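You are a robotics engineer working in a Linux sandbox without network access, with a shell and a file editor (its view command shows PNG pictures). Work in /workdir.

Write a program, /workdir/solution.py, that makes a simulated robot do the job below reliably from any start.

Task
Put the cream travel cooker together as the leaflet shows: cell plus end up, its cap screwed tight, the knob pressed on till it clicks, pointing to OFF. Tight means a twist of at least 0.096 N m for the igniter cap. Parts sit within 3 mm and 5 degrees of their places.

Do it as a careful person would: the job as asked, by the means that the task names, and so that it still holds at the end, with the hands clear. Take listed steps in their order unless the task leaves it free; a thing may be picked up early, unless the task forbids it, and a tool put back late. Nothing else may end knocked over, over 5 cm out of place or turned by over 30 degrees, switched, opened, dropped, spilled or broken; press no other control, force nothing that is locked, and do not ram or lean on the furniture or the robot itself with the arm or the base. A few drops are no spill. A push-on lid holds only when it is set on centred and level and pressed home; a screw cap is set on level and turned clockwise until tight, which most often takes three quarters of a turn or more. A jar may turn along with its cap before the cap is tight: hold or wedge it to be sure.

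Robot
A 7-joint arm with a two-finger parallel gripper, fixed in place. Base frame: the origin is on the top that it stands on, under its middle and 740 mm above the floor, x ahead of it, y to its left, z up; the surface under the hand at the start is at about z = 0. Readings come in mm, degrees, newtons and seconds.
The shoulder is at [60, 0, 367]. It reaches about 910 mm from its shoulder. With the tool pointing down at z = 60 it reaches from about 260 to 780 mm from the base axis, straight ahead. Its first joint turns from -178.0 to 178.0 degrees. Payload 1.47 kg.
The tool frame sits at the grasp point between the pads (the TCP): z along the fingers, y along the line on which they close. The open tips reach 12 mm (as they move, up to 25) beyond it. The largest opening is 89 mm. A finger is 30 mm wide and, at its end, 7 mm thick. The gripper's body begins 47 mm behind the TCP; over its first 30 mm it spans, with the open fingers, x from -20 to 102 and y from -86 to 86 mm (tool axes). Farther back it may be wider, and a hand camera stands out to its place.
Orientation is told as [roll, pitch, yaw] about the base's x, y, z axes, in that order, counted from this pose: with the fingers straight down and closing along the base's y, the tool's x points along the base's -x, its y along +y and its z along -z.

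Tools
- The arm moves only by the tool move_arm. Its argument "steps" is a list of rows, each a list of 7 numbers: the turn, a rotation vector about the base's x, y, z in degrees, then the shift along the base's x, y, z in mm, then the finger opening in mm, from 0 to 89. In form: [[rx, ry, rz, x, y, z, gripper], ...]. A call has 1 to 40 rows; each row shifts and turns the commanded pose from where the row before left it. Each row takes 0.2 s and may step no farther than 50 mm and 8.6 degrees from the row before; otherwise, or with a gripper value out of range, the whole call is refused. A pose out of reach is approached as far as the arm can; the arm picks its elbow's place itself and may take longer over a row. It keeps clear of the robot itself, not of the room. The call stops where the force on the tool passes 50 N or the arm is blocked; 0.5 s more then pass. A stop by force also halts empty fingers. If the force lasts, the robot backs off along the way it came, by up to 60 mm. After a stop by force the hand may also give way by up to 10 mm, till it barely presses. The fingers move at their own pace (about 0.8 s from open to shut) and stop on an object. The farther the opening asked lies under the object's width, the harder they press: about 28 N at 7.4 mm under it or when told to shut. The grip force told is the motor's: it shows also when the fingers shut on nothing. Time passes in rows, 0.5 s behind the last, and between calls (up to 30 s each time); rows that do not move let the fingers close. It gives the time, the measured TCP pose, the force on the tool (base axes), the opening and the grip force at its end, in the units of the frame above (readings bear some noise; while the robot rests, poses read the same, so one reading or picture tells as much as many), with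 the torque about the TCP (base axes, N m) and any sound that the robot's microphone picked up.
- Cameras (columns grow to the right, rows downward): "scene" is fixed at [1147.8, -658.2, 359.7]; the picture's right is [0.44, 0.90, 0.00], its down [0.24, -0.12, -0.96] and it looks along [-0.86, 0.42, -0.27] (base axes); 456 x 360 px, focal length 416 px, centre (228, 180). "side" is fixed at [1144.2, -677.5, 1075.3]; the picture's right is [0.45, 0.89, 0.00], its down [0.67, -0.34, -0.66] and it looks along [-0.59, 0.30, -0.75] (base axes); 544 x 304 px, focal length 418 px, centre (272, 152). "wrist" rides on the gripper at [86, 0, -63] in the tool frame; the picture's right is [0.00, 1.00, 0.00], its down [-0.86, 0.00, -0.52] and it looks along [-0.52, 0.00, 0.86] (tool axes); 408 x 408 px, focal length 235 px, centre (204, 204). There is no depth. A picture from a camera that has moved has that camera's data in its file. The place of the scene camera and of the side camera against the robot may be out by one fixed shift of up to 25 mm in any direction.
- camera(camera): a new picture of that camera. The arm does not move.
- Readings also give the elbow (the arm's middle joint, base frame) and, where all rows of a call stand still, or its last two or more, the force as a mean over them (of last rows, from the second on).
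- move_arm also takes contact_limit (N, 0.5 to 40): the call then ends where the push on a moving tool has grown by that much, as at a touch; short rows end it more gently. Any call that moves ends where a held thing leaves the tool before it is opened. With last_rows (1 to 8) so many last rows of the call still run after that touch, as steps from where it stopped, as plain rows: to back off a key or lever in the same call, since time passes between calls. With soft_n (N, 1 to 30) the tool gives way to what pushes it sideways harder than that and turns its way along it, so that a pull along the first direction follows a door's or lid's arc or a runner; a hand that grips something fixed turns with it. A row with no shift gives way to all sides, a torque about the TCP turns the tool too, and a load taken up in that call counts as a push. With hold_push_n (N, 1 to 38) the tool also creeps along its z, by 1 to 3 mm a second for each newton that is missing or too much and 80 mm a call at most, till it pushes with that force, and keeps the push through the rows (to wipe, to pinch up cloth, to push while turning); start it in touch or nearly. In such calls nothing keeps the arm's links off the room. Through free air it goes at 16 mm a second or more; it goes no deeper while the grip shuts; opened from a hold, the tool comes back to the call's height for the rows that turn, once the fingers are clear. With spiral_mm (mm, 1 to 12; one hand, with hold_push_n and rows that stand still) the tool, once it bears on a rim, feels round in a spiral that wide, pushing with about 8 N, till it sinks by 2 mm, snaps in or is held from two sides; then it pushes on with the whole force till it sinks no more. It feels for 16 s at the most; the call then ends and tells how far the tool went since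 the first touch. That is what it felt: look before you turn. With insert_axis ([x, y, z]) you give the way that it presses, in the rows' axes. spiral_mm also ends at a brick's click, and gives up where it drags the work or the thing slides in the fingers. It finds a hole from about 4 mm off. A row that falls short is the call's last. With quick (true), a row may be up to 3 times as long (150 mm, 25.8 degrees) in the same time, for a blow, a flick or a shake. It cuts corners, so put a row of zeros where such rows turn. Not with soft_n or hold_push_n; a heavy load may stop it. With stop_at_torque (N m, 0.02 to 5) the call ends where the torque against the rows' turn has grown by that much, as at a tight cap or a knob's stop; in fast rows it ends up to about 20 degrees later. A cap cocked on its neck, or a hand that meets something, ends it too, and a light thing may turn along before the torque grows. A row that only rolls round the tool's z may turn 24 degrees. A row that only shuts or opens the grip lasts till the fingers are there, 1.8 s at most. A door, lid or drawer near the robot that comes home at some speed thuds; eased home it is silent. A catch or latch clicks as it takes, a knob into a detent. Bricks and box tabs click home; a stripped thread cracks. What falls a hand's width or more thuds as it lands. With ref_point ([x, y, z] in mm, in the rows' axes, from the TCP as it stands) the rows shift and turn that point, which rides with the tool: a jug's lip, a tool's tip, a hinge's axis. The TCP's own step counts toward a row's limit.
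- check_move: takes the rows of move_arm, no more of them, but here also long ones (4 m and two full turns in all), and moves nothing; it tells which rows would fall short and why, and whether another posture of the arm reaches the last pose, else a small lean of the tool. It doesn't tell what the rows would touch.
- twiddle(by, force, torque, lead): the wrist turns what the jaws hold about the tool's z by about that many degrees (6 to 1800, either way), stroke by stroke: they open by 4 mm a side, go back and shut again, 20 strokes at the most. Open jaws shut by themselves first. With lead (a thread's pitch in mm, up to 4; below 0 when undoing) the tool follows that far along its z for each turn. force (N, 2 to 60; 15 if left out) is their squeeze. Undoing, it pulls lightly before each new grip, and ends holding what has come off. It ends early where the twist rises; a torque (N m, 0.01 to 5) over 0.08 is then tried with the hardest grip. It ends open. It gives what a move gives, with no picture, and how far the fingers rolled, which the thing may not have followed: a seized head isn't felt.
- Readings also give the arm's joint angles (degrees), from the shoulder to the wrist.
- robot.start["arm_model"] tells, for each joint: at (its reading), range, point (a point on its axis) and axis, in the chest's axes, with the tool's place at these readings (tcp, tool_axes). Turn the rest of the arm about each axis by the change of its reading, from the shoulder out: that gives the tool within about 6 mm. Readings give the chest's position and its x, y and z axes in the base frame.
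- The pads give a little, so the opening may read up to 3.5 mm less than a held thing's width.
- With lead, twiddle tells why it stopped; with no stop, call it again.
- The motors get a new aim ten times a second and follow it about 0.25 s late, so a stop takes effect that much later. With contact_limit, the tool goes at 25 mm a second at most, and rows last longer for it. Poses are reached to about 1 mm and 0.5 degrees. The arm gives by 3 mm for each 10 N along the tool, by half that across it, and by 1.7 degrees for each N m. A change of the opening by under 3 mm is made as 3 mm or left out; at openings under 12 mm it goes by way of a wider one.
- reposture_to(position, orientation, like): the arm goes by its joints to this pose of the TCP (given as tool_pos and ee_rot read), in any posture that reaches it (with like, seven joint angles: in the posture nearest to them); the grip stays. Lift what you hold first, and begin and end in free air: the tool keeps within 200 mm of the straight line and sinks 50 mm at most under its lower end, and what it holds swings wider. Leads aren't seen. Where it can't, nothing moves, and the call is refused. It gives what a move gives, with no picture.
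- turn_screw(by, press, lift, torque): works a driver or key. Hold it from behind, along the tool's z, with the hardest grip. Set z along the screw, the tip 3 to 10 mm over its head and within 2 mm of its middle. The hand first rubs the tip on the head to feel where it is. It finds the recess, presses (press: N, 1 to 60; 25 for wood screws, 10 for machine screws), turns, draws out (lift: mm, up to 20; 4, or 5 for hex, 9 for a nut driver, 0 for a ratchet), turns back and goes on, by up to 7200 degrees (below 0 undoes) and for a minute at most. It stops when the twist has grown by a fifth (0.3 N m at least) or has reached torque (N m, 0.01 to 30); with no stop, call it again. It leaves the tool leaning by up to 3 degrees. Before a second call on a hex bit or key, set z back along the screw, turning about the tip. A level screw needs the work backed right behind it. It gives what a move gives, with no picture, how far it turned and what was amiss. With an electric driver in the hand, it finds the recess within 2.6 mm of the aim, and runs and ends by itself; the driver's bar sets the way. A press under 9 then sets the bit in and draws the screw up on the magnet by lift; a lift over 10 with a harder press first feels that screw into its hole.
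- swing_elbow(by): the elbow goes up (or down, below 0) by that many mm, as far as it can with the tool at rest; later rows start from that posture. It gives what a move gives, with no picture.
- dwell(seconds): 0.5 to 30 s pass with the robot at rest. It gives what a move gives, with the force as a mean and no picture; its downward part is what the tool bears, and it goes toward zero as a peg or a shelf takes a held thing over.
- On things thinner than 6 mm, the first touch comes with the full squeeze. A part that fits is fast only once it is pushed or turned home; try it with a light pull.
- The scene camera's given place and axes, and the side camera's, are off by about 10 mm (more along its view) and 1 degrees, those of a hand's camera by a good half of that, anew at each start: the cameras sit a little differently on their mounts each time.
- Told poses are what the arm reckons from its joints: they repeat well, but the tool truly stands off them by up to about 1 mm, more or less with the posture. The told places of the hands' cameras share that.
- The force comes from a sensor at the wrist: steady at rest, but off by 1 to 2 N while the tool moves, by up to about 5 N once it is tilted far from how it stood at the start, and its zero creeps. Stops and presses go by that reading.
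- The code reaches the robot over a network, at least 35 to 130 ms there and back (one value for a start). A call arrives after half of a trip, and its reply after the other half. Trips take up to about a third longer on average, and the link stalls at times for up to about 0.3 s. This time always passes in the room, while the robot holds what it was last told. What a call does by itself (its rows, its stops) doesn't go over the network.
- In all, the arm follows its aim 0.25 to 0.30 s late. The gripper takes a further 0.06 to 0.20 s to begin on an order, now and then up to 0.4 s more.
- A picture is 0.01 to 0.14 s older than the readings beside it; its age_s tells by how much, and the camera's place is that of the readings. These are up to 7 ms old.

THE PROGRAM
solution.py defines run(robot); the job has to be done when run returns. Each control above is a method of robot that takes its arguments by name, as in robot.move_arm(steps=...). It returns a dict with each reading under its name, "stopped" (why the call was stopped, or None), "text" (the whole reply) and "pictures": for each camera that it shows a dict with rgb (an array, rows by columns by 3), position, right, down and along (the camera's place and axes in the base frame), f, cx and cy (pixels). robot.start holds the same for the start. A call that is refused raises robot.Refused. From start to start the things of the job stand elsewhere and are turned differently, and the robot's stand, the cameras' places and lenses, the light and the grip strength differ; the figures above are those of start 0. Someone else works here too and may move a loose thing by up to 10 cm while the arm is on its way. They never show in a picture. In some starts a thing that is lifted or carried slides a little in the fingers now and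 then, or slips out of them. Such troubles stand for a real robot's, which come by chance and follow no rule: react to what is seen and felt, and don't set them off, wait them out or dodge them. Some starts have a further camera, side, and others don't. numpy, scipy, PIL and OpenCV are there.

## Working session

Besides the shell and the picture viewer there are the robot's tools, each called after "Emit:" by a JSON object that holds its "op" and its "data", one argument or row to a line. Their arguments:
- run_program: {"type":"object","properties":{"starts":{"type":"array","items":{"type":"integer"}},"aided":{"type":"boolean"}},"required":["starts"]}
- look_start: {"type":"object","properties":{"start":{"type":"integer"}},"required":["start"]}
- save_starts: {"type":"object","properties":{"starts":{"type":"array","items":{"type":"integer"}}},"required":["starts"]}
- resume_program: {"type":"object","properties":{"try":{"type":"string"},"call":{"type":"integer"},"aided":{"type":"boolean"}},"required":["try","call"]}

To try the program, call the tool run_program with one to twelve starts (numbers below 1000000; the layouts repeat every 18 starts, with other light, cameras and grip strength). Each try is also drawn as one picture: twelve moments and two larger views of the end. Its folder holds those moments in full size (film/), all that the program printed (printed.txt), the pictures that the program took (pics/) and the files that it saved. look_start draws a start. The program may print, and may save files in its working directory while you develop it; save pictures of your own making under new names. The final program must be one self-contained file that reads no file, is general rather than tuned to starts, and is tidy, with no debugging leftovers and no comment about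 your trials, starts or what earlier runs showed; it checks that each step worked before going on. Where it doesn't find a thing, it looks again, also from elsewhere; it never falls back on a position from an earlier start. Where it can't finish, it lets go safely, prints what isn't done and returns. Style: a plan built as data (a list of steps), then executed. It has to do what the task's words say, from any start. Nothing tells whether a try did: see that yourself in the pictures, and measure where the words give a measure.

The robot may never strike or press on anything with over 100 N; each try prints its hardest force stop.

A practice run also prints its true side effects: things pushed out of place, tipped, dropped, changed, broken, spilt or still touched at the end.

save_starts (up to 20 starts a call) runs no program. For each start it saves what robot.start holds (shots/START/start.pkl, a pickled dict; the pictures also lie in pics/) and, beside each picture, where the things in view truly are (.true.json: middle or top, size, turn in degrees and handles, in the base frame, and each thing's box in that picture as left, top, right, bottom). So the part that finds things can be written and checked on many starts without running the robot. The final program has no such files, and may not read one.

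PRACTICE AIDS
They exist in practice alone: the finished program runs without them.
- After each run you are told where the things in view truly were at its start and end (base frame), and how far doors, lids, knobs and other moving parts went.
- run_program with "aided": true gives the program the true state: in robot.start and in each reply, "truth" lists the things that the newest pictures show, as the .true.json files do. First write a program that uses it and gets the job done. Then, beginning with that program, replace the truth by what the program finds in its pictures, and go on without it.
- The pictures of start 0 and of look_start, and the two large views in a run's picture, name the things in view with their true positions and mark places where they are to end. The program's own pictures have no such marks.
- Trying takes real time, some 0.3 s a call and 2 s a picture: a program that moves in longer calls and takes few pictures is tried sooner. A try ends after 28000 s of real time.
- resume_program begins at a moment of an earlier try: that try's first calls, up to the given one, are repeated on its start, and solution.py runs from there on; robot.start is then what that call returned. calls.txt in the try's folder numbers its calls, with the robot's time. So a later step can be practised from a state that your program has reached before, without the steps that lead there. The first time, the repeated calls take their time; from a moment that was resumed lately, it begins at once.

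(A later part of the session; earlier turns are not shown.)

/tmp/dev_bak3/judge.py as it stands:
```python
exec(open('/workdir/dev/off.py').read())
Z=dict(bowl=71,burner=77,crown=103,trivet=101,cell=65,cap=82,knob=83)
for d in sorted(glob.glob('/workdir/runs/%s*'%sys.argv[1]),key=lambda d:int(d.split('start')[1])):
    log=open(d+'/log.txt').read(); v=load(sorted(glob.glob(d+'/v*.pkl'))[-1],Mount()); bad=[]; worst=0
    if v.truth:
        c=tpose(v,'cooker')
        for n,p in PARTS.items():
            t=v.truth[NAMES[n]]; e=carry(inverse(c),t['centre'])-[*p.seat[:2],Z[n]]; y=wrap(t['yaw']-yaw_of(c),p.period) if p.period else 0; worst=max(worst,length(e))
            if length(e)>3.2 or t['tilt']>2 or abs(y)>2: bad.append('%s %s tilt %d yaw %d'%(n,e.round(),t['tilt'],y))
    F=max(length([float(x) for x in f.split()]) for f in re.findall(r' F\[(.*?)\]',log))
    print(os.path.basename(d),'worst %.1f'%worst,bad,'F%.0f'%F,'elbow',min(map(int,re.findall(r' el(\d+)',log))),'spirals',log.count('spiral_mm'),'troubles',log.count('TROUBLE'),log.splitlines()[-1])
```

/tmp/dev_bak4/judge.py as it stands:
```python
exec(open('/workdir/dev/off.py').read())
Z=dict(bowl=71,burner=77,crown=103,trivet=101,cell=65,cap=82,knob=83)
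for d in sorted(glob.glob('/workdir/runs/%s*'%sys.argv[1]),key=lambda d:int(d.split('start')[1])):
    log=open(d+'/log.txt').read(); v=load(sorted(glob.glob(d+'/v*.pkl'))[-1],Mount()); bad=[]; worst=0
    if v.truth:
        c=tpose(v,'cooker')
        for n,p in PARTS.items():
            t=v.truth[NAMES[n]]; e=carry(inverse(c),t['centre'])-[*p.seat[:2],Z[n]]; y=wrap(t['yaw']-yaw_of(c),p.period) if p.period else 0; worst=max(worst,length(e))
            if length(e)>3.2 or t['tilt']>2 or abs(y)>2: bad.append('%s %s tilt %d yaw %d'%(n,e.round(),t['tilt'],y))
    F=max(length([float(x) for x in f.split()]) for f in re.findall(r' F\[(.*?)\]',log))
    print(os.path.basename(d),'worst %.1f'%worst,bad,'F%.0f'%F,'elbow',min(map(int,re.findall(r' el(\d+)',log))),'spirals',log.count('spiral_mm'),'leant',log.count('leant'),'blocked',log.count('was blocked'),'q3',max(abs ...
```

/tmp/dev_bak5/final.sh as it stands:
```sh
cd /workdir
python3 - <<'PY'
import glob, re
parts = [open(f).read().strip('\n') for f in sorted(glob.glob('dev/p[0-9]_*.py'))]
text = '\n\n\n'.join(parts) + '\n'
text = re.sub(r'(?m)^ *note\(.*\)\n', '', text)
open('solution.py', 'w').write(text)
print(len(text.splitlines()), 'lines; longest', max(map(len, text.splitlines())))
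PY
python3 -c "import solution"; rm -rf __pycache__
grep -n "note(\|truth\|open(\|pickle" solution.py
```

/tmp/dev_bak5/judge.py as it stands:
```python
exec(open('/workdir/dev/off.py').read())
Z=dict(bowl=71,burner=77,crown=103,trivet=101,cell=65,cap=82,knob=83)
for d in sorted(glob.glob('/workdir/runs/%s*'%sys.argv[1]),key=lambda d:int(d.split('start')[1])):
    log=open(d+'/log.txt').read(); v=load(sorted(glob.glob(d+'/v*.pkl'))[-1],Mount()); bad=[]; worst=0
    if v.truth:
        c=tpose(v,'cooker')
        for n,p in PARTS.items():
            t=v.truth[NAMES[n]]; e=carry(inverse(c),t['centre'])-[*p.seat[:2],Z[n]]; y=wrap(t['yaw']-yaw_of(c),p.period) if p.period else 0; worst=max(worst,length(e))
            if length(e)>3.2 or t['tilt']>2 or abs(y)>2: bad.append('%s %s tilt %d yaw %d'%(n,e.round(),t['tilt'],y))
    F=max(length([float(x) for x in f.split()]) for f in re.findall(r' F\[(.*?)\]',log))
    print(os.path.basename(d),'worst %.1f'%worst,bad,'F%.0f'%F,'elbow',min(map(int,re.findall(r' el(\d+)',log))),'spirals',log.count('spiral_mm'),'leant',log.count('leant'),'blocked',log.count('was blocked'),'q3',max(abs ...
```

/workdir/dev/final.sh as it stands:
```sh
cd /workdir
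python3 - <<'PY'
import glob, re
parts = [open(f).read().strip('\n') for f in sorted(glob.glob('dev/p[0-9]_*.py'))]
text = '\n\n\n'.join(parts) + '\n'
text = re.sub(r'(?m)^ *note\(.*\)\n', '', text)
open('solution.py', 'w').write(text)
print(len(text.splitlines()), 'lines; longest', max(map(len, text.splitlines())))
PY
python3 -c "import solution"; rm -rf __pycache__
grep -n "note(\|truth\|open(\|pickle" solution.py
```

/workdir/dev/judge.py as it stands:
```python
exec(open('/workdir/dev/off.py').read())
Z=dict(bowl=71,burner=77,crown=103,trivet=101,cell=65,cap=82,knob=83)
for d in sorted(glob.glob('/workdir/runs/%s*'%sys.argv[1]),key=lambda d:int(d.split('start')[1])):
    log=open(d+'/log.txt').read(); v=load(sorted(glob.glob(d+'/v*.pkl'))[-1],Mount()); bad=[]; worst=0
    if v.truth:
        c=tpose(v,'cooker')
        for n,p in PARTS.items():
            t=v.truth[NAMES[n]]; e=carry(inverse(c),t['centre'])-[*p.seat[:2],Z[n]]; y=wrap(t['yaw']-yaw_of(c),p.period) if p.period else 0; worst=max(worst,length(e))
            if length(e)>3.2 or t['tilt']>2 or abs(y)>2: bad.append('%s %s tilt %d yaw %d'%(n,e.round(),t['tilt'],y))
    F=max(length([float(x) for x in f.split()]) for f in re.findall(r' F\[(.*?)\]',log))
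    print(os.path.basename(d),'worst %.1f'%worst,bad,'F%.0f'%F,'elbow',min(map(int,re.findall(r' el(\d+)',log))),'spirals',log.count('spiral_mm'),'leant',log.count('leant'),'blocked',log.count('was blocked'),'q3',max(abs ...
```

Emit:
{"op": "run_program", "data": {
  "starts": [24,36,37,53,52,43],
  "aided": true
}}

```text
start 24: the program ran to its end; ended at 574 s after 268 calls; force stops 0; side effects: none; picture: runs/022_start24/film.png
truly, at the start (base frame, mm): cream travel cooker middle [311.0, -275.0, 42.0], turned 88.0 degrees; steel spill bowl middle [266.0, -26.0, 21.0], turned 86.0 degrees; grey burner middle [253.0, 91.0, 27.0], turned 86.0 degrees; brass flame crown middle [334.0, 96.0, 14.0], turned -103.0 degrees; black trivet middle [322.0, -605.0, 35.0], turned 102.0 degrees; igniter cell middle [386.0, -72.0, 33.0], turned 86.0 degrees; igniter cap middle [412.0, 10.0, 16.0], turned 15.0 degrees; red gas knob middle [424.0, 95.0, 15.0], turned 157.0 degrees; cooker leaflet middle [28.0, -394.0, 133.0], turned 86.0 degrees; cell holder middle [386.0, -72.0, 15.0], turned 86.0 degrees
truly, at the end (base frame, mm): cream travel cooker middle [311.0, -275.0, 42.0], turned 88.0 degrees; steel spill bowl middle [321.0, -309.0, 71.0], turned -53.0 degrees; grey burner middle [321.0, -309.0, 77.0], turned 2.0 degrees; brass flame crown middle [321.0, -309.0, 103.0], turned -171.0 degrees; black trivet middle [322.0, -309.0, 101.0], turned 90.0 degrees; igniter cell middle [272.0, -178.0, 65.0], turned 61.0 degrees; igniter cap middle [306.0, -53.0, 16.0], turned -120.0 degrees; red gas knob middle [424.0, 94.0, 15.0], turned 157.0 degrees
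set the flame crown on top: PRACTICE DROP
screw the cap on tight: PRACTICE DROP
screw the cap on tight: the hand cannot get at the cap
screw the cap on tight: the hand cannot get at the cap
screw the cap on tight: the hand cannot get at the cap
screw the cap on tight: the hand cannot get at the cap
screw the cap on tight: the hand cannot get at the cap
screw the cap on tight: the hand cannot get at the cap
Not done: screw the cap on tight; press the knob on, pointing to OFF; take the hand away

start 36: the program ran to its end; ended at 1073 s after 429 calls; force stops 0; side effects: none; picture: runs/022_start36/film.png
truly, at the start (base frame, mm): cream travel cooker middle [316.0, -312.0, 42.0], turned -7.0 degrees; steel spill bowl middle [561.0, -279.0, 21.0], turned 1.0 degrees; grey burner middle [697.0, -256.0, 27.0], turned -130.0 degrees; brass flame crown middle [674.0, -341.0, 14.0], turned 1.0 degrees; black trivet middle [8.0, -337.0, 35.0], turned 27.0 degrees; igniter cell middle [524.0, -402.0, 33.0], turned 1.0 degrees; igniter cap middle [606.0, -416.0, 16.0], turned 91.0 degrees; red gas knob middle [667.0, -409.0, 15.0], turned 51.0 degrees; cooker leaflet middle [493.0, 10.0, 133.0], turned 14.0 degrees; second draining tray middle [602.0, -326.0, 6.0], turned 1.0 degrees; cell holder middle [524.0, -402.0, 15.0], turned 1.0 degrees
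truly, at the end (base frame, mm): cream travel cooker middle [316.0, -312.0, 42.0], turned -7.0 degrees; steel spill bowl middle [281.0, -319.0, 71.0], turned -37.0 degrees; grey burner middle [283.0, -319.0, 77.0], turned -167.0 degrees; brass flame crown middle [282.0, -320.0, 103.0], turned -7.0 degrees; black trivet middle [283.0, -320.0, 101.0], turned 82.0 degrees; igniter cell middle [417.0, -281.0, 65.0], turned -50.0 degrees; igniter cap middle [417.0, -281.0, 82.0], turned 143.0 degrees; red gas knob middle [456.0, -385.0, 17.0], turned -109.0 degrees; cell holder middle [524.0, -402.0, 15.0], turned 1.0 degrees; second draining tray middle [602.0, -326.0, 6.0], turned 1.0 degrees; cooker leaflet middle [493.0, 10.0, 133.0], turned 14.0 degrees
put the cell in, plus end up: PRACTICE DROP
press the knob on, pointing to OFF: PRACTICE DROP
press the knob on, pointing to OFF: the fingers met something on their way in
press the knob on, pointing to OFF: the fingers met something on their way in
press the knob on, pointing to OFF: the fingers met something on their way in
press the knob on, pointing to OFF: the fingers met something on their way in
press the knob on, pointing to OFF: the fingers met something on their way in
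press the knob on, pointing to OFF: the fingers met something on their way in
Not done: press the knob on, pointing to OFF; take the hand away

start 37: the program ran to its end; ended at 660 s after 340 calls; force stops 0; side effects: none; picture: runs/022_start37/film.png
truly, at the start (base frame, mm): cream travel cooker middle [581.0, -112.0, 42.0], turned 35.0 degrees; steel spill bowl middle [366.0, 17.0, 21.0], turned 145.0 degrees; grey burner middle [259.0, 66.0, 27.0], turned 145.0 degrees; brass flame crown middle [311.0, 133.0, 14.0], turned 145.0 degrees; black trivet middle [801.0, -305.0, 35.0], turned 157.0 degrees; igniter cell middle [468.0, 96.0, 33.0], turned 145.0 degrees; igniter cap middle [414.0, 134.0, 16.0], turned 145.0 degrees; red gas knob middle [379.0, 180.0, 15.0], turned -40.0 degrees; cell holder middle [468.0, 96.0, 15.0], turned 145.0 degrees; second draining tray middle [361.0, 80.0, 6.0], turned 145.0 degrees
truly, at the end (base frame, mm): cream travel cooker middle [581.0, -112.0, 42.0], turned 35.0 degrees; steel spill bowl middle [561.0, -141.0, 71.0], turned 119.0 degrees; grey burner middle [561.0, -140.0, 77.0], turned 105.0 degrees; brass flame crown middle [562.0, -140.0, 103.0], turned 144.0 degrees; black trivet middle [561.0, -140.0, 101.0], turned 125.0 degrees; igniter cell middle [635.0, -20.0, 65.0], turned 122.0 degrees; igniter cap middle [634.0, -21.0, 82.0], turned 92.0 degrees; red gas knob middle [700.0, -113.0, 83.0], turned 35.0 degrees; first draining tray middle [800.0, -304.0, 6.0], turned 145.0 degrees; cell holder middle [468.0, 96.0, 15.0], turned 145.0 degrees; cooker leaflet middle [350.0, -339.0, 133.0], turned 127.0 degrees; second draining tray middle [361.0, 80.0, 6.0], turned 145.0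 degrees
set the spill bowl into the well: the bowl has moved
set the flame crown on top: PRACTICE DROP
set the flame crown on top: stopped in row 12: the held thing left the tool; the commanded pose is now the measured one
screw the cap on tight: PRACTICE DROP
The cooker is put together.

start 53: the program ran to its end; ended at 856 s after 414 calls; force stops 0; side effects: none; picture: runs/022_start53/film.png
truly, at the start (base frame, mm): cream travel cooker middle [336.0, -280.0, 42.0], turned 87.0 degrees; steel spill bowl middle [272.0, -32.0, 21.0], turned 85.0 degrees; grey burner middle [260.0, 84.0, 27.0], turned 85.0 degrees; brass flame crown middle [344.0, 75.0, 14.0], turned 85.0 degrees; black trivet middle [365.0, -585.0, 35.0], turned 121.0 degrees; igniter cell middle [392.0, -80.0, 33.0], turned 85.0 degrees; igniter cap middle [397.0, -14.0, 16.0], turned 85.0 degrees; red gas knob middle [411.0, 62.0, 15.0], turned 135.0 degrees; cell holder middle [392.0, -80.0, 15.0], turned 85.0 degrees; second draining tray middle [323.0, 4.0, 6.0], turned 85.0 degrees
truly, at the end (base frame, mm): cream travel cooker middle [336.0, -280.0, 42.0], turned 87.0 degrees; steel spill bowl middle [346.0, -314.0, 71.0], turned 141.0 degrees; grey burner middle [346.0, -314.0, 77.0], turned 5.0 degrees; brass flame crown middle [346.0, -314.0, 103.0], turned -32.0 degrees; black trivet middle [346.0, -315.0, 101.0], turned 177.0 degrees; igniter cell middle [297.0, -182.0, 65.0], turned 60.0 degrees; igniter cap middle [296.0, -182.0, 82.0], turned 53.0 degrees; red gas knob middle [409.0, -188.0, 83.0], turned 87.0 degrees; cell holder middle [387.0, -82.0, 15.0], turned 79.0 degrees; first draining tray middle [365.0, -585.0, 6.0], turned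 109.0 degrees; cooker leaflet middle [29.0, -387.0, 133.0], turned 106.0 degrees; second draining tray middle [321.0, 8.0, 6.0], turned 87.0 degrees
set the burner on the jet: PRACTICE DROP
press the knob on, pointing to OFF: PRACTICE DROP
The cooker is put together.

start 52: the program ran to its end; ended at 572 s after 301 calls; force stops 0; side effects: none; picture: runs/022_start52/film.png
truly, at the start (base frame, mm): cream travel cooker middle [606.0, -89.0, 42.0], turned 137.0 degrees; steel spill bowl middle [354.0, 13.0, 21.0], turned 136.0 degrees; grey burner middle [256.0, 76.0, 27.0], turned 136.0 degrees; brass flame crown middle [317.0, 136.0, 14.0], turned 136.0 degrees; black trivet middle [820.0, -291.0, 35.0], turned 153.0 degrees; igniter cell middle [467.0, 75.0, 33.0], turned 136.0 degrees; igniter cap middle [399.0, 108.0, 16.0], turned 103.0 degrees; red gas knob middle [369.0, 180.0, 15.0], turned -174.0 degrees; cooker leaflet middle [467.0, -411.0, 133.0], turned 121.0 degrees; cell holder middle [467.0, 75.0, 15.0], turned 136.0 degrees; second draining tray middle [359.0, 75.0, 6.0], turned 136.0 degrees
truly, at the end (base frame, mm): cream travel cooker middle [606.0, -89.0, 42.0], turned 137.0 degrees; steel spill bowl middle [638.0, -102.0, 71.0], turned 126.0 degrees; grey burner middle [638.0, -103.0, 77.0], turned 64.0 degrees; brass flame crown middle [638.0, -103.0, 103.0], turned 139.0 degrees; black trivet middle [638.0, -103.0, 101.0], turned 137.0 degrees; igniter cell middle [506.0, -55.0, 65.0], turned 127.0 degrees; igniter cap middle [506.0, -56.0, 82.0], turned 76.0 degrees; red gas knob middle [582.0, 27.0, 83.0], turned 138.0 degrees; cell holder middle [467.0, 76.0, 15.0], turned 136.0 degrees; first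 draining tray middle [820.0, -291.0, 6.0], turned 141.0 degrees; cooker leaflet middle [467.0, -411.0, 133.0], turned 121.0 degrees; second draining tray middle [359.0, 75.0, 6.0], turned 136.0 degrees
put the cell in, plus end up: PRACTICE DROP
The cooker is put together.

start 43: the program crashed; ended at 2030 s after 580 calls; force stops 0; side effects: none; picture: runs/022_start43/film.png
truly, at the start (base frame, mm): cream travel cooker middle [328.0, -419.0, 42.0], turned 91.0 degrees; steel spill bowl middle [279.0, -180.0, 21.0], turned 94.0 degrees; grey burner middle [249.0, -67.0, 27.0], turned 94.0 degrees; brass flame crown middle [334.0, -64.0, 14.0], turned 94.0 degrees; black trivet middle [298.0, -728.0, 35.0], turned 118.0 degrees; igniter cell middle [404.0, -209.0, 33.0], turned 94.0 degrees; igniter cap middle [406.0, -136.0, 16.0], turned -7.0 degrees; red gas knob middle [405.0, -43.0, 15.0], turned -124.0 degrees; cooker leaflet middle [1.0, -546.0, 133.0], turned 82.0 degrees
truly, at the end (base frame, mm): cream travel cooker middle [328.0, -419.0, 42.0], turned 91.0 degrees; steel spill bowl middle [339.0, -452.0, 71.0], turned 65.0 degrees; grey burner middle [340.0, -452.0, 77.0], turned 50.0 degrees; brass flame crown middle [340.0, -452.0, 103.0], turned 111.0 degrees; black trivet middle [340.0, -452.0, 101.0], turned 91.0 degrees; igniter cell middle [386.0, -274.0, 7.0], turned 95.0 degrees; igniter cap middle [406.0, -136.0, 16.0], turned -7.0 degrees; red gas knob middle [405.0, -43.0, 15.0], turned -124.0 degrees; first draining tray middle [298.0, -729.0, 6.0], turned 106.0 degrees; cooker leaflet middle [1.0, -546.0, 133.0], turned 82.0 degrees; cell holder middle [404.0, -209.0, 15.0], turned 94.0 degrees
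put the cell in, plus end up: PRACTICE DROP
put the cell in, plus end up: the cell is not where it was
put the cell in, plus end up: the cell is not where it was
put the cell in, plus end up: the cell is not where it was
put the cell in, plus end up: the cell is not where it was
put the cell in, plus end up: the cell is not where it was
Traceback (most recent call last):
  File "solution.py", line 1655, in run
    try: _run(_Spy(robot))
         ~~~~^^^^^^^^^^^^^
  File "solution.py", line 1611, in run
    if carry_out(job, step):
       ~~~~~~~~~^^^^^^^^^^^
  File "solution.py", line 1597, in carry_out
    action(job, *step.arguments)
    ~~~~~~^^^^^^^^^^^^^^^^^^^^^^
  File "solution.py", line 1224, in locate
    pose, likeness = self.examine(part, place(pose))
                     ~~~~~~~~~~~~^^^^^^^^^^^^^^^^^^^
  File "solution.py", line 1203, in examine
    views = list(self.views_of(point * [1, 1, 0], ROLLS[::-1]))[::-1]
            ~~~~^^^^^^^^^^^^^^^^^^^^^^^^^^^^^^^^^^^^^^^^^^^^^^^
  File "solution.py", line 1119, in views_of
    self.travel(min(options, key=itemgetter(0))[1])
    ~~~~~~~~~~~^^^^^^^^^^^^^^^^^^^^^^^^^^^^^^^^^^^^
  File "solution.py", line 1097, in travel
    arm.move(ends[1])
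    ~~~~~~~~^^^^^^^^^
  File "solution.py", line 848, in move
    stopped = self.go(target, pace)
  File "solution.py", line 837, in go
    stopped = self.send(rows + [STILL] * 2, **options)
  File "solution.py", line 810, in send
    if self.call("move_arm", steps=rows[first:first + 40], **options)["stopped"]:
       ~~~~~~~~~^^^^^^^^^^^^^^^^^^^^^^^^^^^^^^^^^^^^^^^^^^^^^^^^^^^^^
  File "solution.py", line 800, in call
    self.reading = getattr(self.robot, control)(**arguments)
                   ~~~~~~~~~~~~~~~~~~~~~~~~~~~~^^^^^^^^^^^^^
  File "solution.py", line 1639, in f
    if _time.time() - s._t0 > 4500: raise TimeoutError('practice limit')
                                    ^^^^^^^^^^^^^^^^^^^^^^^^^^^^^^^^^^^^
TimeoutError: practice limit
```

```bash
cd /workdir; python3 dev/judge.py 022; grep -n "PRACTICE" runs/022_start24/log.txt; tail -n 75 runs/022_start24/log.txt | cut -c1-220
```

```text
022_start24 worst 286.6 ['cap [126. -31. -66.] tilt 180 yaw 0', 'knob [277. -31. -68.] tilt 0 yaw 69'] F3 elbow 513 spirals 0 leant 0 blocked 0 q3 36 troubles 8 real 792 s, cpu 262 s
022_start36 worst 85.0 ['knob [ 52.  14. -66.] tilt 97 yaw -102'] F6 elbow 435 spirals 1 leant 0 blocked 0 q3 44 troubles 8 real 1796 s, cpu 725 s
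022_start37 worst 1.7 [] F18 elbow 429 spirals 1 leant 0 blocked 0 q3 33 troubles 4 real 832 s, cpu 157 s
022_start43 worst 287.1 ['cell [  48. -105.  -58.] tilt 90 yaw 0', 'cap [ 186. -127.  -66.] tilt 0 yaw 0', 'knob [279. -15. -68.] tilt 0 yaw 145'] F3 elbow 434 spirals 0 leant 0 blocked 0 q3 34 troubles 6 real 4567 s, cpu 3281 s
022_start52 worst 1.5 [] F22 elbow 405 spirals 1 leant 0 blocked 0 q3 33 troubles 1 real 805 s, cpu 161 s
022_start53 worst 1.6 [] F32 elbow 520 spirals 1 leant 0 blocked 0 q3 131 troubles 2 real 1130 s, cpu 277 s
198:   # TROUBLE PRACTICE DROP
399:   # TROUBLE PRACTICE DROP
223 t403 3x[0 0 0 0] g0  -> [413.8 9.6 37.2] [0.0 0.2 170.4] F[-0.2 0.2 0.0] T[-0.03 -0.04 0.00] gap 31.3/28 q [-0 151 11 23] el616 
224 pic
   # hold [-0.3 0.3 33.2] yaw -9.6 zax [0.2 0.0] 
   # cap [413.6 9.3 4.0] yaw -0.0 zax [-0.0 -0.0]    ERR [1.6 -0.7 -0.0] yaw -15.0 true tilt 0
225 t406 9x[0 0 0 35] g0 {'contact_limit': 9} -> [413.5 9.4 72.3] [0.0 0.2 170.4] F[-0.2 0.8 0.7] T[-0.12 -0.05 -0.01] gap 31.3/28 q [-0 152 11 15] el636 
226 pic
   # hold [-0.8 0.1 33.6] yaw -9.6 zax [-0.1 0.1] 0.71
   # cap [412.8 9.4 38.7] yaw -0.0 zax [-0.3 -0.1]    ERR [0.8 -0.6 -0.3] yaw -15.0 true tilt 0
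   # == screw the cap on tight seat
227 t408 6x[-19 -71 -131 52] g37  -> [343.1 -122.1 124.4] [-0.1 0.0 151.0] F[-0.4 0.6 0.4] T[-0.08 -0.06 -0.01] gap 37.1/0 q [-12 162 7 -3] el662 
228 t409 3x[0 0 0 0] g43  -> [343.2 -122.1 124.3] [-0.1 0.0 151.0] F[-0.3 0.2 0.2] T[-0.03 -0.06 -0.01] gap 43.2/0 q [-12 162 7 -3] el662 
229 t411 3x[0 0 0 0] g0  -> [343.2 -122.1 124.3] [-0.1 0.0 151.0] F[0.1 0.6 0.4] T[-0.08 -0.01 -0.02] gap 0.0/23 q [-12 162 7 -3] el662 
   # TROUBLE PRACTICE DROP
230 t412 3x[0 0 0 0] g0  -> [343.2 -122.1 124.3] [-0.1 0.0 151.0] F[-0.1 0.5 0.2] T[-0.07 -0.03 -0.01] gap 0.0/23 q [-12 162 7 -3] el662 
231 t414 3x[0 0 0 0] g14  -> [343.3 -122.1 124.3] [-0.1 0.0 151.0] F[-0.1 0.3 0.5] T[-0.04 -0.03 -0.01] gap 13.9/0 q [-12 162 7 -3] el662 
232 t417 11x[0 0 0 40] g14 {'contact_limit': 12} -> [343.7 -122.1 164.2] [-0.1 0.0 151.0] F[-0.5 0.1 0.3] T[-0.01 -0.09 -0.02] gap 13.9/0 q [-11 161 9 -12] el664 
   # == screw the cap on tight locate
233 t420 14x[86 21 34 71] g89  -> [364.3 -88.4 234.9] [0.4 0.1 -123.9] F[-0.3 0.3 0.4] T[-0.06 -0.06 -0.01] gap 88.7/0 q [-19 155 -64 -24] el655 
234 t421 repostu  -> [364.3 -88.3 235.3] [0.3 0.1 -123.4] F[0.0 0.6 0.5] T[-0.10 -0.03 0.00] gap 88.7/0 q [-2 156 -72 -23] el658 
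235 t423 3x[0 0 0 0] g89  -> [364.3 -88.4 235.4] [0.3 0.0 -123.4] F[-0.2 0.5 0.4] T[-0.07 -0.05 0.00] gap 88.7/0 q [-2 156 -72 -23] el658 
236 t424 3x[0 0 0 -0] g89  -> [364.4 -88.4 234.5] [-0.1 0.2 -123.4] F[-0.1 0.6 0.2] T[-0.08 -0.03 0.00] gap 88.7/0 q [-2 155 -72 -22] el658 
237 pic
238 t429 24x[-160 -31 -72 0] g89  -> [333.3 -160.7 234.4] [0.1 -0.3 76.4] F[0.1 0.4 0.2] T[-0.06 0.01 -0.01] gap 88.7/0 q [17 155 66 -23] el656 
239 t430 repostu  -> [333.2 -160.7 234.6] [0.1 -0.3 76.5] F[-0.2 0.3 0.5] T[-0.05 -0.04 -0.01] gap 88.7/0 q [0 155 73 -22] el658 
240 t432 3x[0 0 0 0] g89  -> [333.3 -160.9 234.8] [0.1 -0.3 76.5] F[0.1 -0.2 0.3] T[0.02 -0.01 -0.01] gap 88.7/0 q [0 155 73 -22] el658 
241 t433 3x[0 -0 0 0] g89  -> [333.1 -160.8 234.7] [-0.3 0.0 76.5] F[-0.4 0.2 0.4] T[-0.04 -0.08 -0.01] gap 88.7/0 q [0 156 73 -22] el658 
242 pic
243 t436 13x[80 46 23 0] g89  -> [378.9 -137.1 234.7] [0.4 0.2 156.8] F[0.1 0.2 0.6] T[-0.03 0.00 -0.01] gap 88.7/0 q [-8 150 3 -16] el663 
244 t437 3x[-0 0 -0 0] g89  -> [378.9 -137.1 234.8] [0.4 0.2 156.8] F[0.1 0.4 0.4] T[-0.06 0.00 0.00] gap 88.7/0 q [-8 150 3 -16] el663 
245 pic
   # seated [-0.2 -0.3 -1.2] yaw -0.0 zax [0.3 1.6] 0.01
   # cap [307.1 -53.4 28.1] yaw -36.9 zax [-1.3 1.0] 0.66 tilt 178.39 0.67 0.66 0.67   ERR [0.8 -0.2 0.1] yaw 83.1 true tilt 180
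246 t471 15x[91 -57 121 0] g89  -> [322.4 -16.8 234.8] [0.0 -0.1 -112.2] F[0.2 0.2 0.6] T[-0.03 0.01 -0.01] gap 88.7/0 q [-12 164 -64 -36] el633 
247 t472 3x[0 -0 0 0] g89  -> [322.5 -16.8 234.8] [0.0 -0.1 -112.2] F[-0.1 0.4 0.6] T[-0.05 -0.02 -0.01] gap 88.7/0 q [-12 164 -64 -36] el634 
248 pic
249 t478 24x[-160 -17 -77 0] g89  -> [305.2 -93.3 235.8] [0.0 0.2 87.9] F[0.0 0.0 0.3] T[0.00 -0.02 -0.02] gap 88.7/0 q [12 164 64 -37] el632 
250 t479 3x[-0 0 -0 -0] g89  -> [305.0 -93.1 234.5] [0.0 0.2 87.9] F[0.0 0.2 0.7] T[-0.03 -0.01 -0.01] gap 88.7/0 q [12 164 64 -37] el633 
251 pic
252 t482 13x[80 41 31 0] g89  -> [346.3 -61.5 234.7] [-0.1 -0.2 167.9] F[0.1 0.5 0.6] T[-0.08 0.01 0.00] gap 88.7/0 q [1 159 -0 -28] el651 
253 t483 3x[-0 -0 -0 0] g89  -> [346.3 -61.6 234.7] [-0.1 -0.2 167.9] F[-0.2 0.2 0.4] T[-0.03 -0.05 -0.01] gap 88.7/0 q [1 159 -0 -28] el651 
254 pic
   # seated [0.3 -0.5 0.5] yaw -0.1 zax [-1.3 -2.1] 0.01
   # cap [307.1 -53.3 27.9] yaw -13.4 zax [-0.4 0.1] 0.68 tilt 179.57 0.66 0.67 0.71   ERR [1.0 -0.3 -0.1] yaw 106.6 true tilt 180
   # == screw the cap on tight stand_up
   # TROUBLE the hand cannot get at the cap
255 t514 3x[0 0 0 0] g89  -> [346.3 -61.6 234.7] [-0.1 -0.2 167.9] F[-0.1 0.3 0.5] T[-0.05 -0.04 0.00] gap 88.7/0 q [1 159 -0 -28] el651 
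256 t517 11x[0 0 0 40] g89 {'contact_limit': 12} -> [346.1 -62.2 275.0] [-0.1 -0.2 167.9] F[-0.3 0.1 -0.1] T[-0.02 -0.06 -0.01] gap 88.7/0 q [1 155 -0 -32] el643 
   # == screw the cap on tight locate
   # == screw the cap on tight stand_up
   # TROUBLE the hand cannot get at the cap
257 t525 3x[0 0 0 0] g89  -> [346.0 -62.2 274.8] [-0.1 -0.2 167.9] F[-0.3 0.3 0.0] T[-0.04 -0.07 -0.01] gap 88.7/0 q [1 155 -0 -32] el643 
258 t528 11x[0 0 0 40] g89 {'contact_limit': 12} -> [346.1 -61.8 314.3] [-0.1 -0.2 167.9] F[-0.1 0.3 0.5] T[-0.04 -0.03 -0.01] gap 88.7/0 q [1 150 -0 -35] el637 
   # == screw the cap on tight locate
   # == screw the cap on tight stand_up
   # TROUBLE the hand cannot get at the cap
259 t536 3x[0 0 0 0] g89  -> [346.1 -61.8 314.2] [-0.1 -0.2 167.9] F[0.1 0.3 0.6] T[-0.04 0.00 -0.01] gap 88.7/0 q [1 150 -0 -35] el637 
260 t538 11x[0 0 0 40] g89 {'contact_limit': 12} -> [346.1 -61.8 353.8] [-0.1 -0.2 167.9] F[-0.2 0.2 0.6] T[-0.02 -0.05 0.00] gap 88.7/0 q [0 145 -0 -36] el634 
   # == screw the cap on tight locate
   # == screw the cap on tight stand_up
   # TROUBLE the hand cannot get at the cap
261 t546 3x[0 0 0 0] g89  -> [346.0 -61.8 353.7] [-0.1 -0.2 167.9] F[-0.3 0.1 0.5] T[-0.01 -0.05 -0.01] gap 88.7/0 q [0 145 -0 -36] el634 
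262 t549 11x[0 0 0 40] g89 {'contact_limit': 12} -> [346.5 -61.9 393.7] [-0.1 -0.2 167.9] F[-0.2 0.1 0.8] T[-0.01 -0.05 -0.01] gap 88.7/0 q [1 138 -1 -37] el633 
   # == screw the cap on tight locate
   # == screw the cap on tight stand_up
   # TROUBLE the hand cannot get at the cap
263 t557 3x[0 0 0 0] g89  -> [346.5 -61.9 393.7] [-0.1 -0.2 167.9] F[-0.3 0.1 0.7] T[-0.01 -0.07 -0.01] gap 88.7/0 q [1 138 -1 -37] el633 
264 t560 11x[0 0 0 40] g89 {'contact_limit': 12} -> [346.2 -61.8 432.8] [-0.1 -0.2 167.9] F[-0.1 0.1 0.3] T[-0.01 -0.04 -0.01] gap 88.7/0 q [1 132 -1 -36] el634 
   # == screw the cap on tight locate
   # == screw the cap on tight stand_up
   # TROUBLE the hand cannot get at the cap
265 t567 3x[0 0 0 0] g89  -> [346.1 -61.8 432.8] [-0.1 -0.2 167.9] F[0.3 0.1 0.2] T[-0.01 0.02 -0.01] gap 88.7/0 q [1 132 -1 -36] el634 
266 t570 11x[0 0 0 40] g89 {'contact_limit': 12} -> [346.0 -61.7 472.4] [-0.1 -0.2 167.9] F[0.1 -0.2 0.8] T[0.03 0.01 -0.02] gap 88.7/0 q [1 124 -1 -35] el638 
267 t571 3x[0 0 0 0] g89  -> [346.0 -61.7 472.3] [-0.1 -0.2 167.9] F[0.0 -0.2 0.6] T[0.02 0.00 -0.01] gap 88.7/0 q [1 124 -1 -35] el638 
268 t574 10x[0 0 0 40] g89 {'contact_limit': 12} -> [346.1 -61.9 512.5] [-0.1 -0.2 167.9] F[-0.1 0.0 0.3] T[0.01 -0.04 0.00] gap 88.7/0 q [1 116 -1 -32] el642 
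real 792 s, cpu 262 s
```

```bash
cd /workdir && n=$(grep -n "PRACTICE" runs/022_start36/log.txt | tail -1 | cut -d: -f1); tail -n +$n runs/022_start36/log.txt | grep -E "#|TOUCH" | cut -c1-220 | head -90
```

```text
   # TROUBLE PRACTICE DROP
   # == press the knob on, pointing to OFF locate
   # seated [0.2 0.0 1.8] yaw -0.0 zax [0.7 0.3] 0.00
   # knob [467.8 -386.8 18.9] yaw -16.5 zax [-72.4 16.4] 0.47 tilt 96.27 0.57 0.32 0.53   ERR [1.4 1.3 0.7] yaw 92.5 true tilt 97
   # == press the knob on, pointing to OFF stand_up
   # grasp [456.8 -383.5 33.5] yaw -16.5 zax [-11.2 3.3] 86.92 25.33 11.73 18.00 90.00
   # knob [468.0 -386.6 18.9] yaw -16.5 zax [-72.4 16.4] 0.68   ERR [1.5 1.5 0.7] yaw 92.5 true tilt 97
   # grasp [456.9 -383.3 33.5] yaw -16.5 zax [-11.2 3.3] 86.98 25.30 11.73 18.00 90.00
   # knob [468.0 -386.4 18.9] yaw -16.8 zax [-72.1 16.7] 0.63   ERR [1.6 1.7 0.7] yaw 92.2 true tilt 97
357 t836 19x[-0 -10 3 -49] g50 {'contact_limit': 5} -> [462.7 -383.7 51.6] [-0.1 -11.7 163.7] F[3.8 -1.0 -2.2] T[0.04 0.03 0.09] gap 49.7/0 q [12 93 -14 48] el523 !! stopped in row 13: TOUCH
   # TROUBLE the fingers met something on their way in
   # == press the knob on, pointing to OFF locate
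   # == press the knob on, pointing to OFF stand_up
   # grasp [457.0 -383.1 33.5] yaw -16.8 zax [-11.2 3.4] 95.20 24.96 11.73 18.00 90.00
   # knob [468.0 -386.6 18.9] yaw -16.1 zax [-72.4 16.3] 0.67   ERR [1.5 1.5 0.7] yaw 92.9 true tilt 97
   # grasp [456.9 -383.3 33.5] yaw -16.4 zax [-11.2 3.3] 94.89 25.34 11.73 18.00 90.00
   # knob [468.1 -386.7 18.9] yaw -16.9 zax [-72.0 16.8] 0.62   ERR [1.6 1.5 0.7] yaw 92.1 true tilt 97
370 t876 19x[-0 -10 3 -49] g50 {'contact_limit': 5} -> [462.5 -383.5 53.8] [-0.1 -11.6 163.9] F[4.0 -0.9 -2.4] T[0.05 0.04 0.10] gap 49.7/0 q [11 93 -14 48] el525 !! stopped in row 12: TOUCH
   # TROUBLE the fingers met something on their way in
   # == press the knob on, pointing to OFF locate
   # == press the knob on, pointing to OFF stand_up
   # grasp [459.1 -384.0 32.9] yaw 163.2 zax [-18.8 5.7] 95.64 -156.39 19.73 26.00 90.00
   # knob [467.6 -386.1 18.9] yaw -15.7 zax [-72.7 16.0] 0.46   ERR [1.1 1.9 0.7] yaw 93.3 true tilt 97
   # grasp [458.7 -383.5 32.9] yaw 163.9 zax [-18.9 5.3] 95.77 -155.78 19.73 26.00 90.00
   # knob [467.5 -386.5 18.9] yaw -16.7 zax [-72.6 16.2] 0.53   ERR [1.0 1.5 0.7] yaw 92.3 true tilt 97
383 t921 19x[-0 -16 4 -47] g50 {'contact_limit': 5} -> [464.4 -385.4 45.7] [-0.1 19.2 -15.8] F[3.4 -0.8 -2.0] T[0.07 0.10 0.07] gap 49.7/0 q [-13 83 154 55] el494 !! stopped in row 15: TOUCH
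   # TROUBLE the fingers met something on their way in
   # == press the knob on, pointing to OFF locate
   # == press the knob on, pointing to OFF stand_up
   # grasp [456.4 -383.3 33.5] yaw -16.3 zax [-11.3 3.3] 102.67 25.49 11.73 18.00 90.00
   # knob [468.0 -386.6 18.9] yaw -16.6 zax [-72.5 16.3] 0.67   ERR [1.5 1.5 0.7] yaw 92.4 true tilt 97
   # grasp [455.8 -383.0 33.7] yaw -16.4 zax [-7.4 2.2] 102.49 26.13 7.73 14.00 90.00
   # knob [467.9 -386.7 18.9] yaw -16.6 zax [-72.3 16.4] 0.65   ERR [1.4 1.4 0.7] yaw 92.4 true tilt 97
396 t965 19x[-0 -7 2 -49] g50 {'contact_limit': 5} -> [461.0 -384.1 61.4] [0.0 -7.4 163.9] F[3.9 -1.1 -2.4] T[0.04 0.03 0.10] gap 49.7/0 q [11 99 -16 45] el540 !! stopped in row 9: TOUCH
   # TROUBLE the fingers met something on their way in
   # == press the knob on, pointing to OFF locate
   # == press the knob on, pointing to OFF stand_up
   # grasp [458.9 -384.1 32.9] yaw 163.5 zax [-18.9 5.5] 103.52 -156.11 19.73 26.00 90.00
   # knob [467.6 -385.9 18.9] yaw -16.1 zax [-72.7 16.1] 0.42   ERR [1.1 2.2 0.7] yaw 92.9 true tilt 97
   # grasp [456.5 -382.7 33.5] yaw 163.8 zax [-11.3 3.2] 103.55 -154.48 11.73 18.00 90.00
   # knob [467.2 -386.6 18.9] yaw -16.2 zax [-72.9 15.9] 0.74   ERR [0.7 1.4 0.7] yaw 92.8 true tilt 97
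408 t1010 19x[0 -10 2 -49] g50 {'contact_limit': 5} -> [462.3 -383.8 51.3] [-0.1 11.7 -15.7] F[4.2 -1.2 -2.4] T[0.07 0.06 0.10] gap 49.7/0 q [-13 94 151 48] el523 !! stopped in row 13: TOUCH
   # TROUBLE the fingers met something on their way in
   # == press the knob on, pointing to OFF locate
   # == press the knob on, pointing to OFF stand_up
   # grasp [456.1 -383.4 33.5] yaw -16.0 zax [-11.3 3.2] 109.70 25.80 11.73 18.00 90.00
   # knob [468.0 -386.7 18.9] yaw -16.9 zax [-72.5 16.3] 0.69   ERR [1.5 1.4 0.7] yaw 92.1 true tilt 97
   # grasp [459.1 -384.0 32.9] yaw 163.6 zax [-18.9 5.5] 109.50 -156.03 19.73 26.00 90.00
   # knob [467.5 -386.1 18.9] yaw -16.1 zax [-72.8 15.9] 0.50   ERR [1.0 1.9 0.7] yaw 92.9 true tilt 97
424 t1063 19x[0 -16 4 -47] g50 {'contact_limit': 5} -> [465.0 -384.4 47.3] [0.2 19.6 -16.4] F[2.5 0.0 -1.4] T[0.03 0.20 0.04] gap 49.7/0 q [-12 82 154 55] el494 !! stopped in row 14: TOUCH
   # TROUBLE the fingers met something on their way in
```

```bash
cd /workdir && n=$(grep -n "PRACTICE" runs/022_start43/log.txt | tail -1 | cut -d: -f1); tail -n +$n runs/022_start43/log.txt | grep -E "#|TOUCH" | cut -c1-220 | head -90
```

```text
   # TROUBLE PRACTICE DROP
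   # == put the cell in, plus end up locate
   # seated [0.0 -0.0 -1.4] yaw 0.0 zax [-0.1 0.3] 0.04
   # cell [228.4 -384.2 49.9] yaw -82.6 zax [-7.4 79.5] 0.24 tilt 97.44 0.58 0.14 0.00   ERR [-160.8 -85.7 39.7] yaw -177.6 true tilt 90
   # seated [-0.5 0.2 2.1] yaw 0.0 zax [0.3 -0.8] 0.02
   # cell [346.3 -469.6 89.7] yaw 102.5 zax [-11.1 60.5] 0.38 tilt 63.08 0.51 0.46 0.20   ERR [-44.5 -173.9 94.0] yaw 7.5 true tilt 90
   # seated [-1.2 0.2 0.2] yaw -0.0 zax [1.5 0.0] 0.07
   # cell [362.0 -270.2 32.3] yaw -173.6 zax [77.1 6.3] 0.28 tilt 101.26 0.24 0.24 0.36   ERR [0.4 6.5 20.4] yaw 91.4 true tilt 90
   # seated [-0.4 -0.1 2.5] yaw -0.0 zax [0.5 0.3] 0.04
   # cell [222.2 -388.7 35.4] yaw 90.5 zax [-0.5 77.0] 0.14 tilt 76.99 0.16 0.16 0.09   ERR [-164.0 -90.3 34.0] yaw -4.5 true tilt 90
   # seated [0.0 -0.1 6.1] yaw 0.0 zax [-0.1 0.4] 0.00
   # cell [404.3 -332.3 11.8] yaw -139.3 zax [48.3 40.0] 0.25 tilt 99.74 0.43 0.00 0.33   ERR [36.9 -42.2 0.6] yaw 125.7 true tilt 90
   # seated [-0.4 0.1 2.8] yaw -0.0 zax [-0.5 -0.8] 0.01
   # cell [227.4 -340.0 73.8] yaw 91.0 zax [1.0 -88.7] 0.16 tilt 90.88 0.23 0.11 0.13   ERR [-158.2 -91.0 66.4] yaw -4.0 true tilt 90
   # seated [-0.1 0.0 3.8] yaw -0.0 zax [0.2 0.2] 0.00
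   # cell [329.0 -465.0 84.9] yaw -30.9 zax [30.2 -17.5] 0.21 tilt 35.92 0.12 0.09 0.37   ERR [-44.5 -198.6 98.1] yaw -125.9 true tilt 90
   # seated [0.0 0.1 2.0] yaw -0.0 zax [-1.0 -0.1] 0.01
   # cell [360.5 -440.7 107.5] yaw 33.4 zax [-56.6 -33.4] 0.19 tilt 90.84 0.30 0.15 0.13   ERR [-46.4 -180.4 100.2] yaw -61.6 true tilt 90
   # == put the cell in, plus end up stand_up
   # grasp [338.8 -435.8 117.3] yaw -77.5 zax [6.4 -30.3] 64.09 -26.38 31.08 26.00 6.00
   # cell [343.9 -470.0 89.7] yaw 102.4 zax [-11.1 60.5] 0.23   ERR [-46.9 -174.2 94.0] yaw 7.4 true tilt 90
   # cell [386.5 -575.6 89.7] yaw 103.6 zax [-12.1 60.1] 0.14   ERR [-4.7 -279.9 94.0] yaw 8.6 true tilt 90
   # TROUBLE the cell is not where it was
   # == put the cell in, plus end up locate
   # seated [-0.1 -0.1 0.0] yaw 0.0 zax [0.5 -0.0] 0.01
   # cell [332.0 -467.7 85.6] yaw 61.4 zax [21.2 41.6] 0.33 tilt 49.09 0.35 0.51 0.12   ERR [-45.0 -177.1 95.0] yaw -33.6 true tilt 90
   # seated [-0.0 0.0 4.0] yaw 0.0 zax [-0.4 0.0] 0.00
   # cell [333.3 -463.7 83.9] yaw -39.3 zax [24.4 -19.8] 0.21 tilt 32.26 0.13 0.08 0.40   ERR [-42.3 -198.2 98.1] yaw -134.3 true tilt 90
   # seated [-0.0 0.3 1.4] yaw 0.0 zax [0.3 -0.7] 0.01
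   # cell [358.0 -460.3 90.5] yaw 156.6 zax [-56.2 21.1] 0.35 tilt 64.94 0.43 0.11 0.47   ERR [-48.8 -177.3 94.1] yaw 61.6 true tilt 90
   # seated [-0.2 -0.1 6.3] yaw 0.0 zax [0.3 -0.1] 0.00
   # cell [348.5 -431.3 93.7] yaw -86.9 zax [2.8 -65.7] 0.23 tilt 65.93 0.04 0.17 0.40   ERR [-36.3 -180.1 96.9] yaw 178.1 true tilt 90
   # seated [0.2 -0.1 0.9] yaw 0.0 zax [0.0 -0.4] 0.01
   # cell [352.2 -446.2 83.3] yaw -157.1 zax [-49.7 -18.8] 0.38 tilt 55.91 0.48 0.16 0.47   ERR [-52.8 -180.3 90.3] yaw 107.9 true tilt 90
   # seated [-0.2 0.5 2.0] yaw -0.0 zax [-0.8 -1.0] 0.03
   # cell [222.9 -387.1 31.2] yaw 89.7 zax [0.3 73.3] 0.15 tilt 73.26 0.16 0.17 0.11   ERR [-162.9 -89.1 31.4] yaw -5.3 true tilt 90
   # seated [-1.2 0.5 1.1] yaw 0.0 zax [1.7 -0.3] 0.08
   # cell [361.6 -269.5 33.7] yaw -175.7 zax [72.4 4.1] 0.31 tilt 107.10 0.25 0.29 0.39   ERR [-0.6 6.3 19.3] yaw 89.3 true tilt 90
   # == put the cell in, plus end up stand_up
   # grasp [328.0 -456.5 116.4] yaw -157.1 zax [7.3 3.1] 64.10 -93.82 7.91 48.00 0.00
   # cell [357.1 -439.7 83.3] yaw -157.0 zax [-49.7 -18.9] 0.16   ERR [-48.0 -173.7 90.3] yaw 108.0 true tilt 90
   # cell [382.1 -454.6 83.3] yaw -152.0 zax [-47.0 -22.9] 0.35   ERR [-22.2 -190.3 90.3] yaw 113.0 true tilt 90
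   # TROUBLE the cell is not where it was
   # == put the cell in, plus end up locate
   # seated [0.1 0.0 1.7] yaw 0.0 zax [-0.9 0.1] 0.01
   # cell [351.9 -436.9 92.9] yaw -120.7 zax [-29.3 -55.4] 0.32 tilt 73.24 0.34 0.42 0.17   ERR [-46.3 -183.4 93.2] yaw 144.3 true tilt 90
   # seated [-0.2 -0.0 3.5] yaw -0.0 zax [-0.1 -0.2] 0.00
   # cell [323.0 -466.0 86.5] yaw -21.2 zax [40.3 -14.5] 0.10 tilt 43.90 0.10 0.09 0.15   ERR [-46.9 -198.3 97.5] yaw -116.2 true tilt 90
   # seated [-0.2 -0.2 6.2] yaw -0.0 zax [0.4 0.3] 0.00
   # cell [327.8 -436.6 92.9] yaw -65.6 zax [22.6 -58.0] 0.34 tilt 68.68 0.33 0.35 0.27   ERR [-48.6 -183.8 95.0] yaw -160.6 true tilt 90
   # seated [-0.0 -0.0 1.1] yaw 0.0 zax [0.1 -0.2] 0.01
   # cell [346.2 -432.9 97.3] yaw -97.6 zax [-7.4 -73.9] 0.35 tilt 75.76 0.27 0.32 0.46   ERR [-43.1 -182.9 96.4] yaw 167.4 true tilt 90
   # seated [-0.2 0.1 2.1] yaw -0.0 zax [-0.8 -0.4] 0.03
   # cell [0.0 0.0 0.0] yaw 0.0 zax [0.0 0.0] 0.00 tilt 0.00 0.00 0.00 0.00   ERR [-386.0 274.0 18.0] yaw -95.0 true tilt 90
   # seated [-1.2 0.1 2.9] yaw -0.0 zax [1.0 0.6] 0.08
   # cell [361.8 -269.8 34.6] yaw -175.2 zax [71.7 4.6] 0.30 tilt 107.64 0.25 0.26 0.41   ERR [-0.5 6.2 20.0] yaw 89.8 true tilt 90
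   # == put the cell in, plus end up stand_up
   # grasp [341.4 -468.6 121.5] yaw -97.6 zax [3.5 27.5] 71.76 -32.18 27.76 48.00 0.00
   # cell [353.6 -427.9 97.3] yaw -97.9 zax [-7.7 -73.7] 0.04   ERR [-35.7 -177.9 96.4] yaw 167.1 true tilt 90
   # cell [363.1 -407.7 97.3] yaw -96.2 zax [-6.1 -74.5] 0.10   ERR [-25.5 -157.7 96.4] yaw 168.8 true tilt 90
   # TROUBLE the cell is not where it was
   # == put the cell in, plus end up locate
   # seated [-0.0 -0.3 1.6] yaw -0.0 zax [-0.6 -0.4] 0.01
   # cell [349.9 -435.8 93.5] yaw -121.8 zax [-30.3 -54.5] 0.29 tilt 73.36 0.37 0.28 0.18   ERR [-48.8 -182.2 93.7] yaw 143.2 true tilt 90
   # seated [-0.1 -0.0 3.5] yaw 0.0 zax [-0.5 0.1] 0.00
   # cell [225.2 -375.4 3.6] yaw 92.6 zax [-1.0 23.0] 0.11 tilt 23.05 0.07 0.17 0.00   ERR [-161.2 -91.6 19.6] yaw -2.4 true tilt 90
   # seated [-0.1 -0.1 6.1] yaw 0.0 zax [-0.3 0.1] 0.00
   # cell [321.9 -479.3 88.4] yaw 18.0 zax [51.0 14.7] 0.17 tilt 54.79 0.29 0.06 0.20   ERR [-44.7 -198.9 95.9] yaw -77.0 true tilt 90
   # seated [-0.3 -0.0 2.3] yaw -0.0 zax [0.3 0.2] 0.02
   # cell [221.5 -390.3 43.4] yaw 90.5 zax [-0.5 87.5] 0.14 tilt 87.55 0.14 0.16 0.09   ERR [-164.7 -91.4 37.5] yaw -4.5 true tilt 90
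   # seated [-1.2 -0.0 0.0] yaw -0.0 zax [1.7 0.1] 0.07
   # cell [361.5 -270.3 32.4] yaw -174.9 zax [73.6 4.9] 0.31 tilt 105.64 0.25 0.30 0.39   ERR [-0.5 5.8 18.7] yaw 90.1 true tilt 90
   # == put the cell in, plus end up stand_up
   # grasp [397.1 -267.2 45.3] yaw 5.1 zax [-25.5 -2.2] 92.45 35.24 25.64 10.00 90.00
   # cell [368.1 -264.2 32.4] yaw -174.2 zax [73.4 5.5] 0.16   ERR [6.0 12.3 18.7] yaw 90.8 true tilt 90
   # cell [373.6 -278.5 32.4] yaw -171.2 zax [72.1 8.4] 0.25   ERR [11.4 -0.8 18.7] yaw 93.8 true tilt 90
   # TROUBLE the cell is not where it was
   # == put the cell in, plus end up locate
   # seated [-0.7 -0.3 0.3] yaw -0.0 zax [0.8 0.8] 0.07
   # cell [352.4 -468.6 101.3] yaw 127.7 zax [-37.3 51.6] 0.38 tilt 82.44 0.41 0.33 0.24   ERR [-48.8 -175.0 97.6] yaw 32.7 true tilt 90
   # seated [-0.1 -0.2 3.9] yaw 0.0 zax [0.2 -0.5] 0.01
   # cell [345.1 -433.5 95.0] yaw -112.5 zax [-21.7 -63.0] 0.38 tilt 74.66 0.37 0.44 0.31   ERR [-50.1 -181.8 94.6] yaw 152.5 true tilt 90
   # seated [-0.9 0.5 0.6] yaw 0.0 zax [1.3 -0.5] 0.07
   # cell [361.8 -269.3 34.1] yaw -176.3 zax [73.7 3.5] 0.29 tilt 105.90 0.23 0.26 0.36   ERR [-0.2 6.2 20.2] yaw 88.7 true tilt 90
   # seated [-0.0 -0.1 6.0] yaw 0.0 zax [0.5 -0.0] 0.00
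   # cell [394.5 -332.4 4.1] yaw 35.7 zax [52.9 34.9] 0.00 tilt 78.96 0.00 0.00 0.00   ERR [28.5 -44.1 1.9] yaw -59.3 true tilt 90
   # seated [-0.1 0.2 2.5] yaw -0.0 zax [-1.3 -0.3] 0.03
   # cell [222.3 -389.8 37.0] yaw 91.2 zax [-1.2 78.6] 0.14 tilt 78.70 0.17 0.16 0.10   ERR [-164.3 -91.3 34.9] yaw -3.8 true tilt 90
   # seated [-0.2 0.1 3.5] yaw -0.0 zax [-0.1 -0.2] 0.00
   # cell [338.9 -460.6 80.9] yaw -52.2 zax [17.2 -22.4] 0.29 tilt 28.88 0.28 0.24 0.32   ERR [-39.7 -196.1 95.8] yaw -147.2 true tilt 90
```

```bash
cd /workdir && sh dev/final.sh
```

```text
1594 lines; longest 120
```

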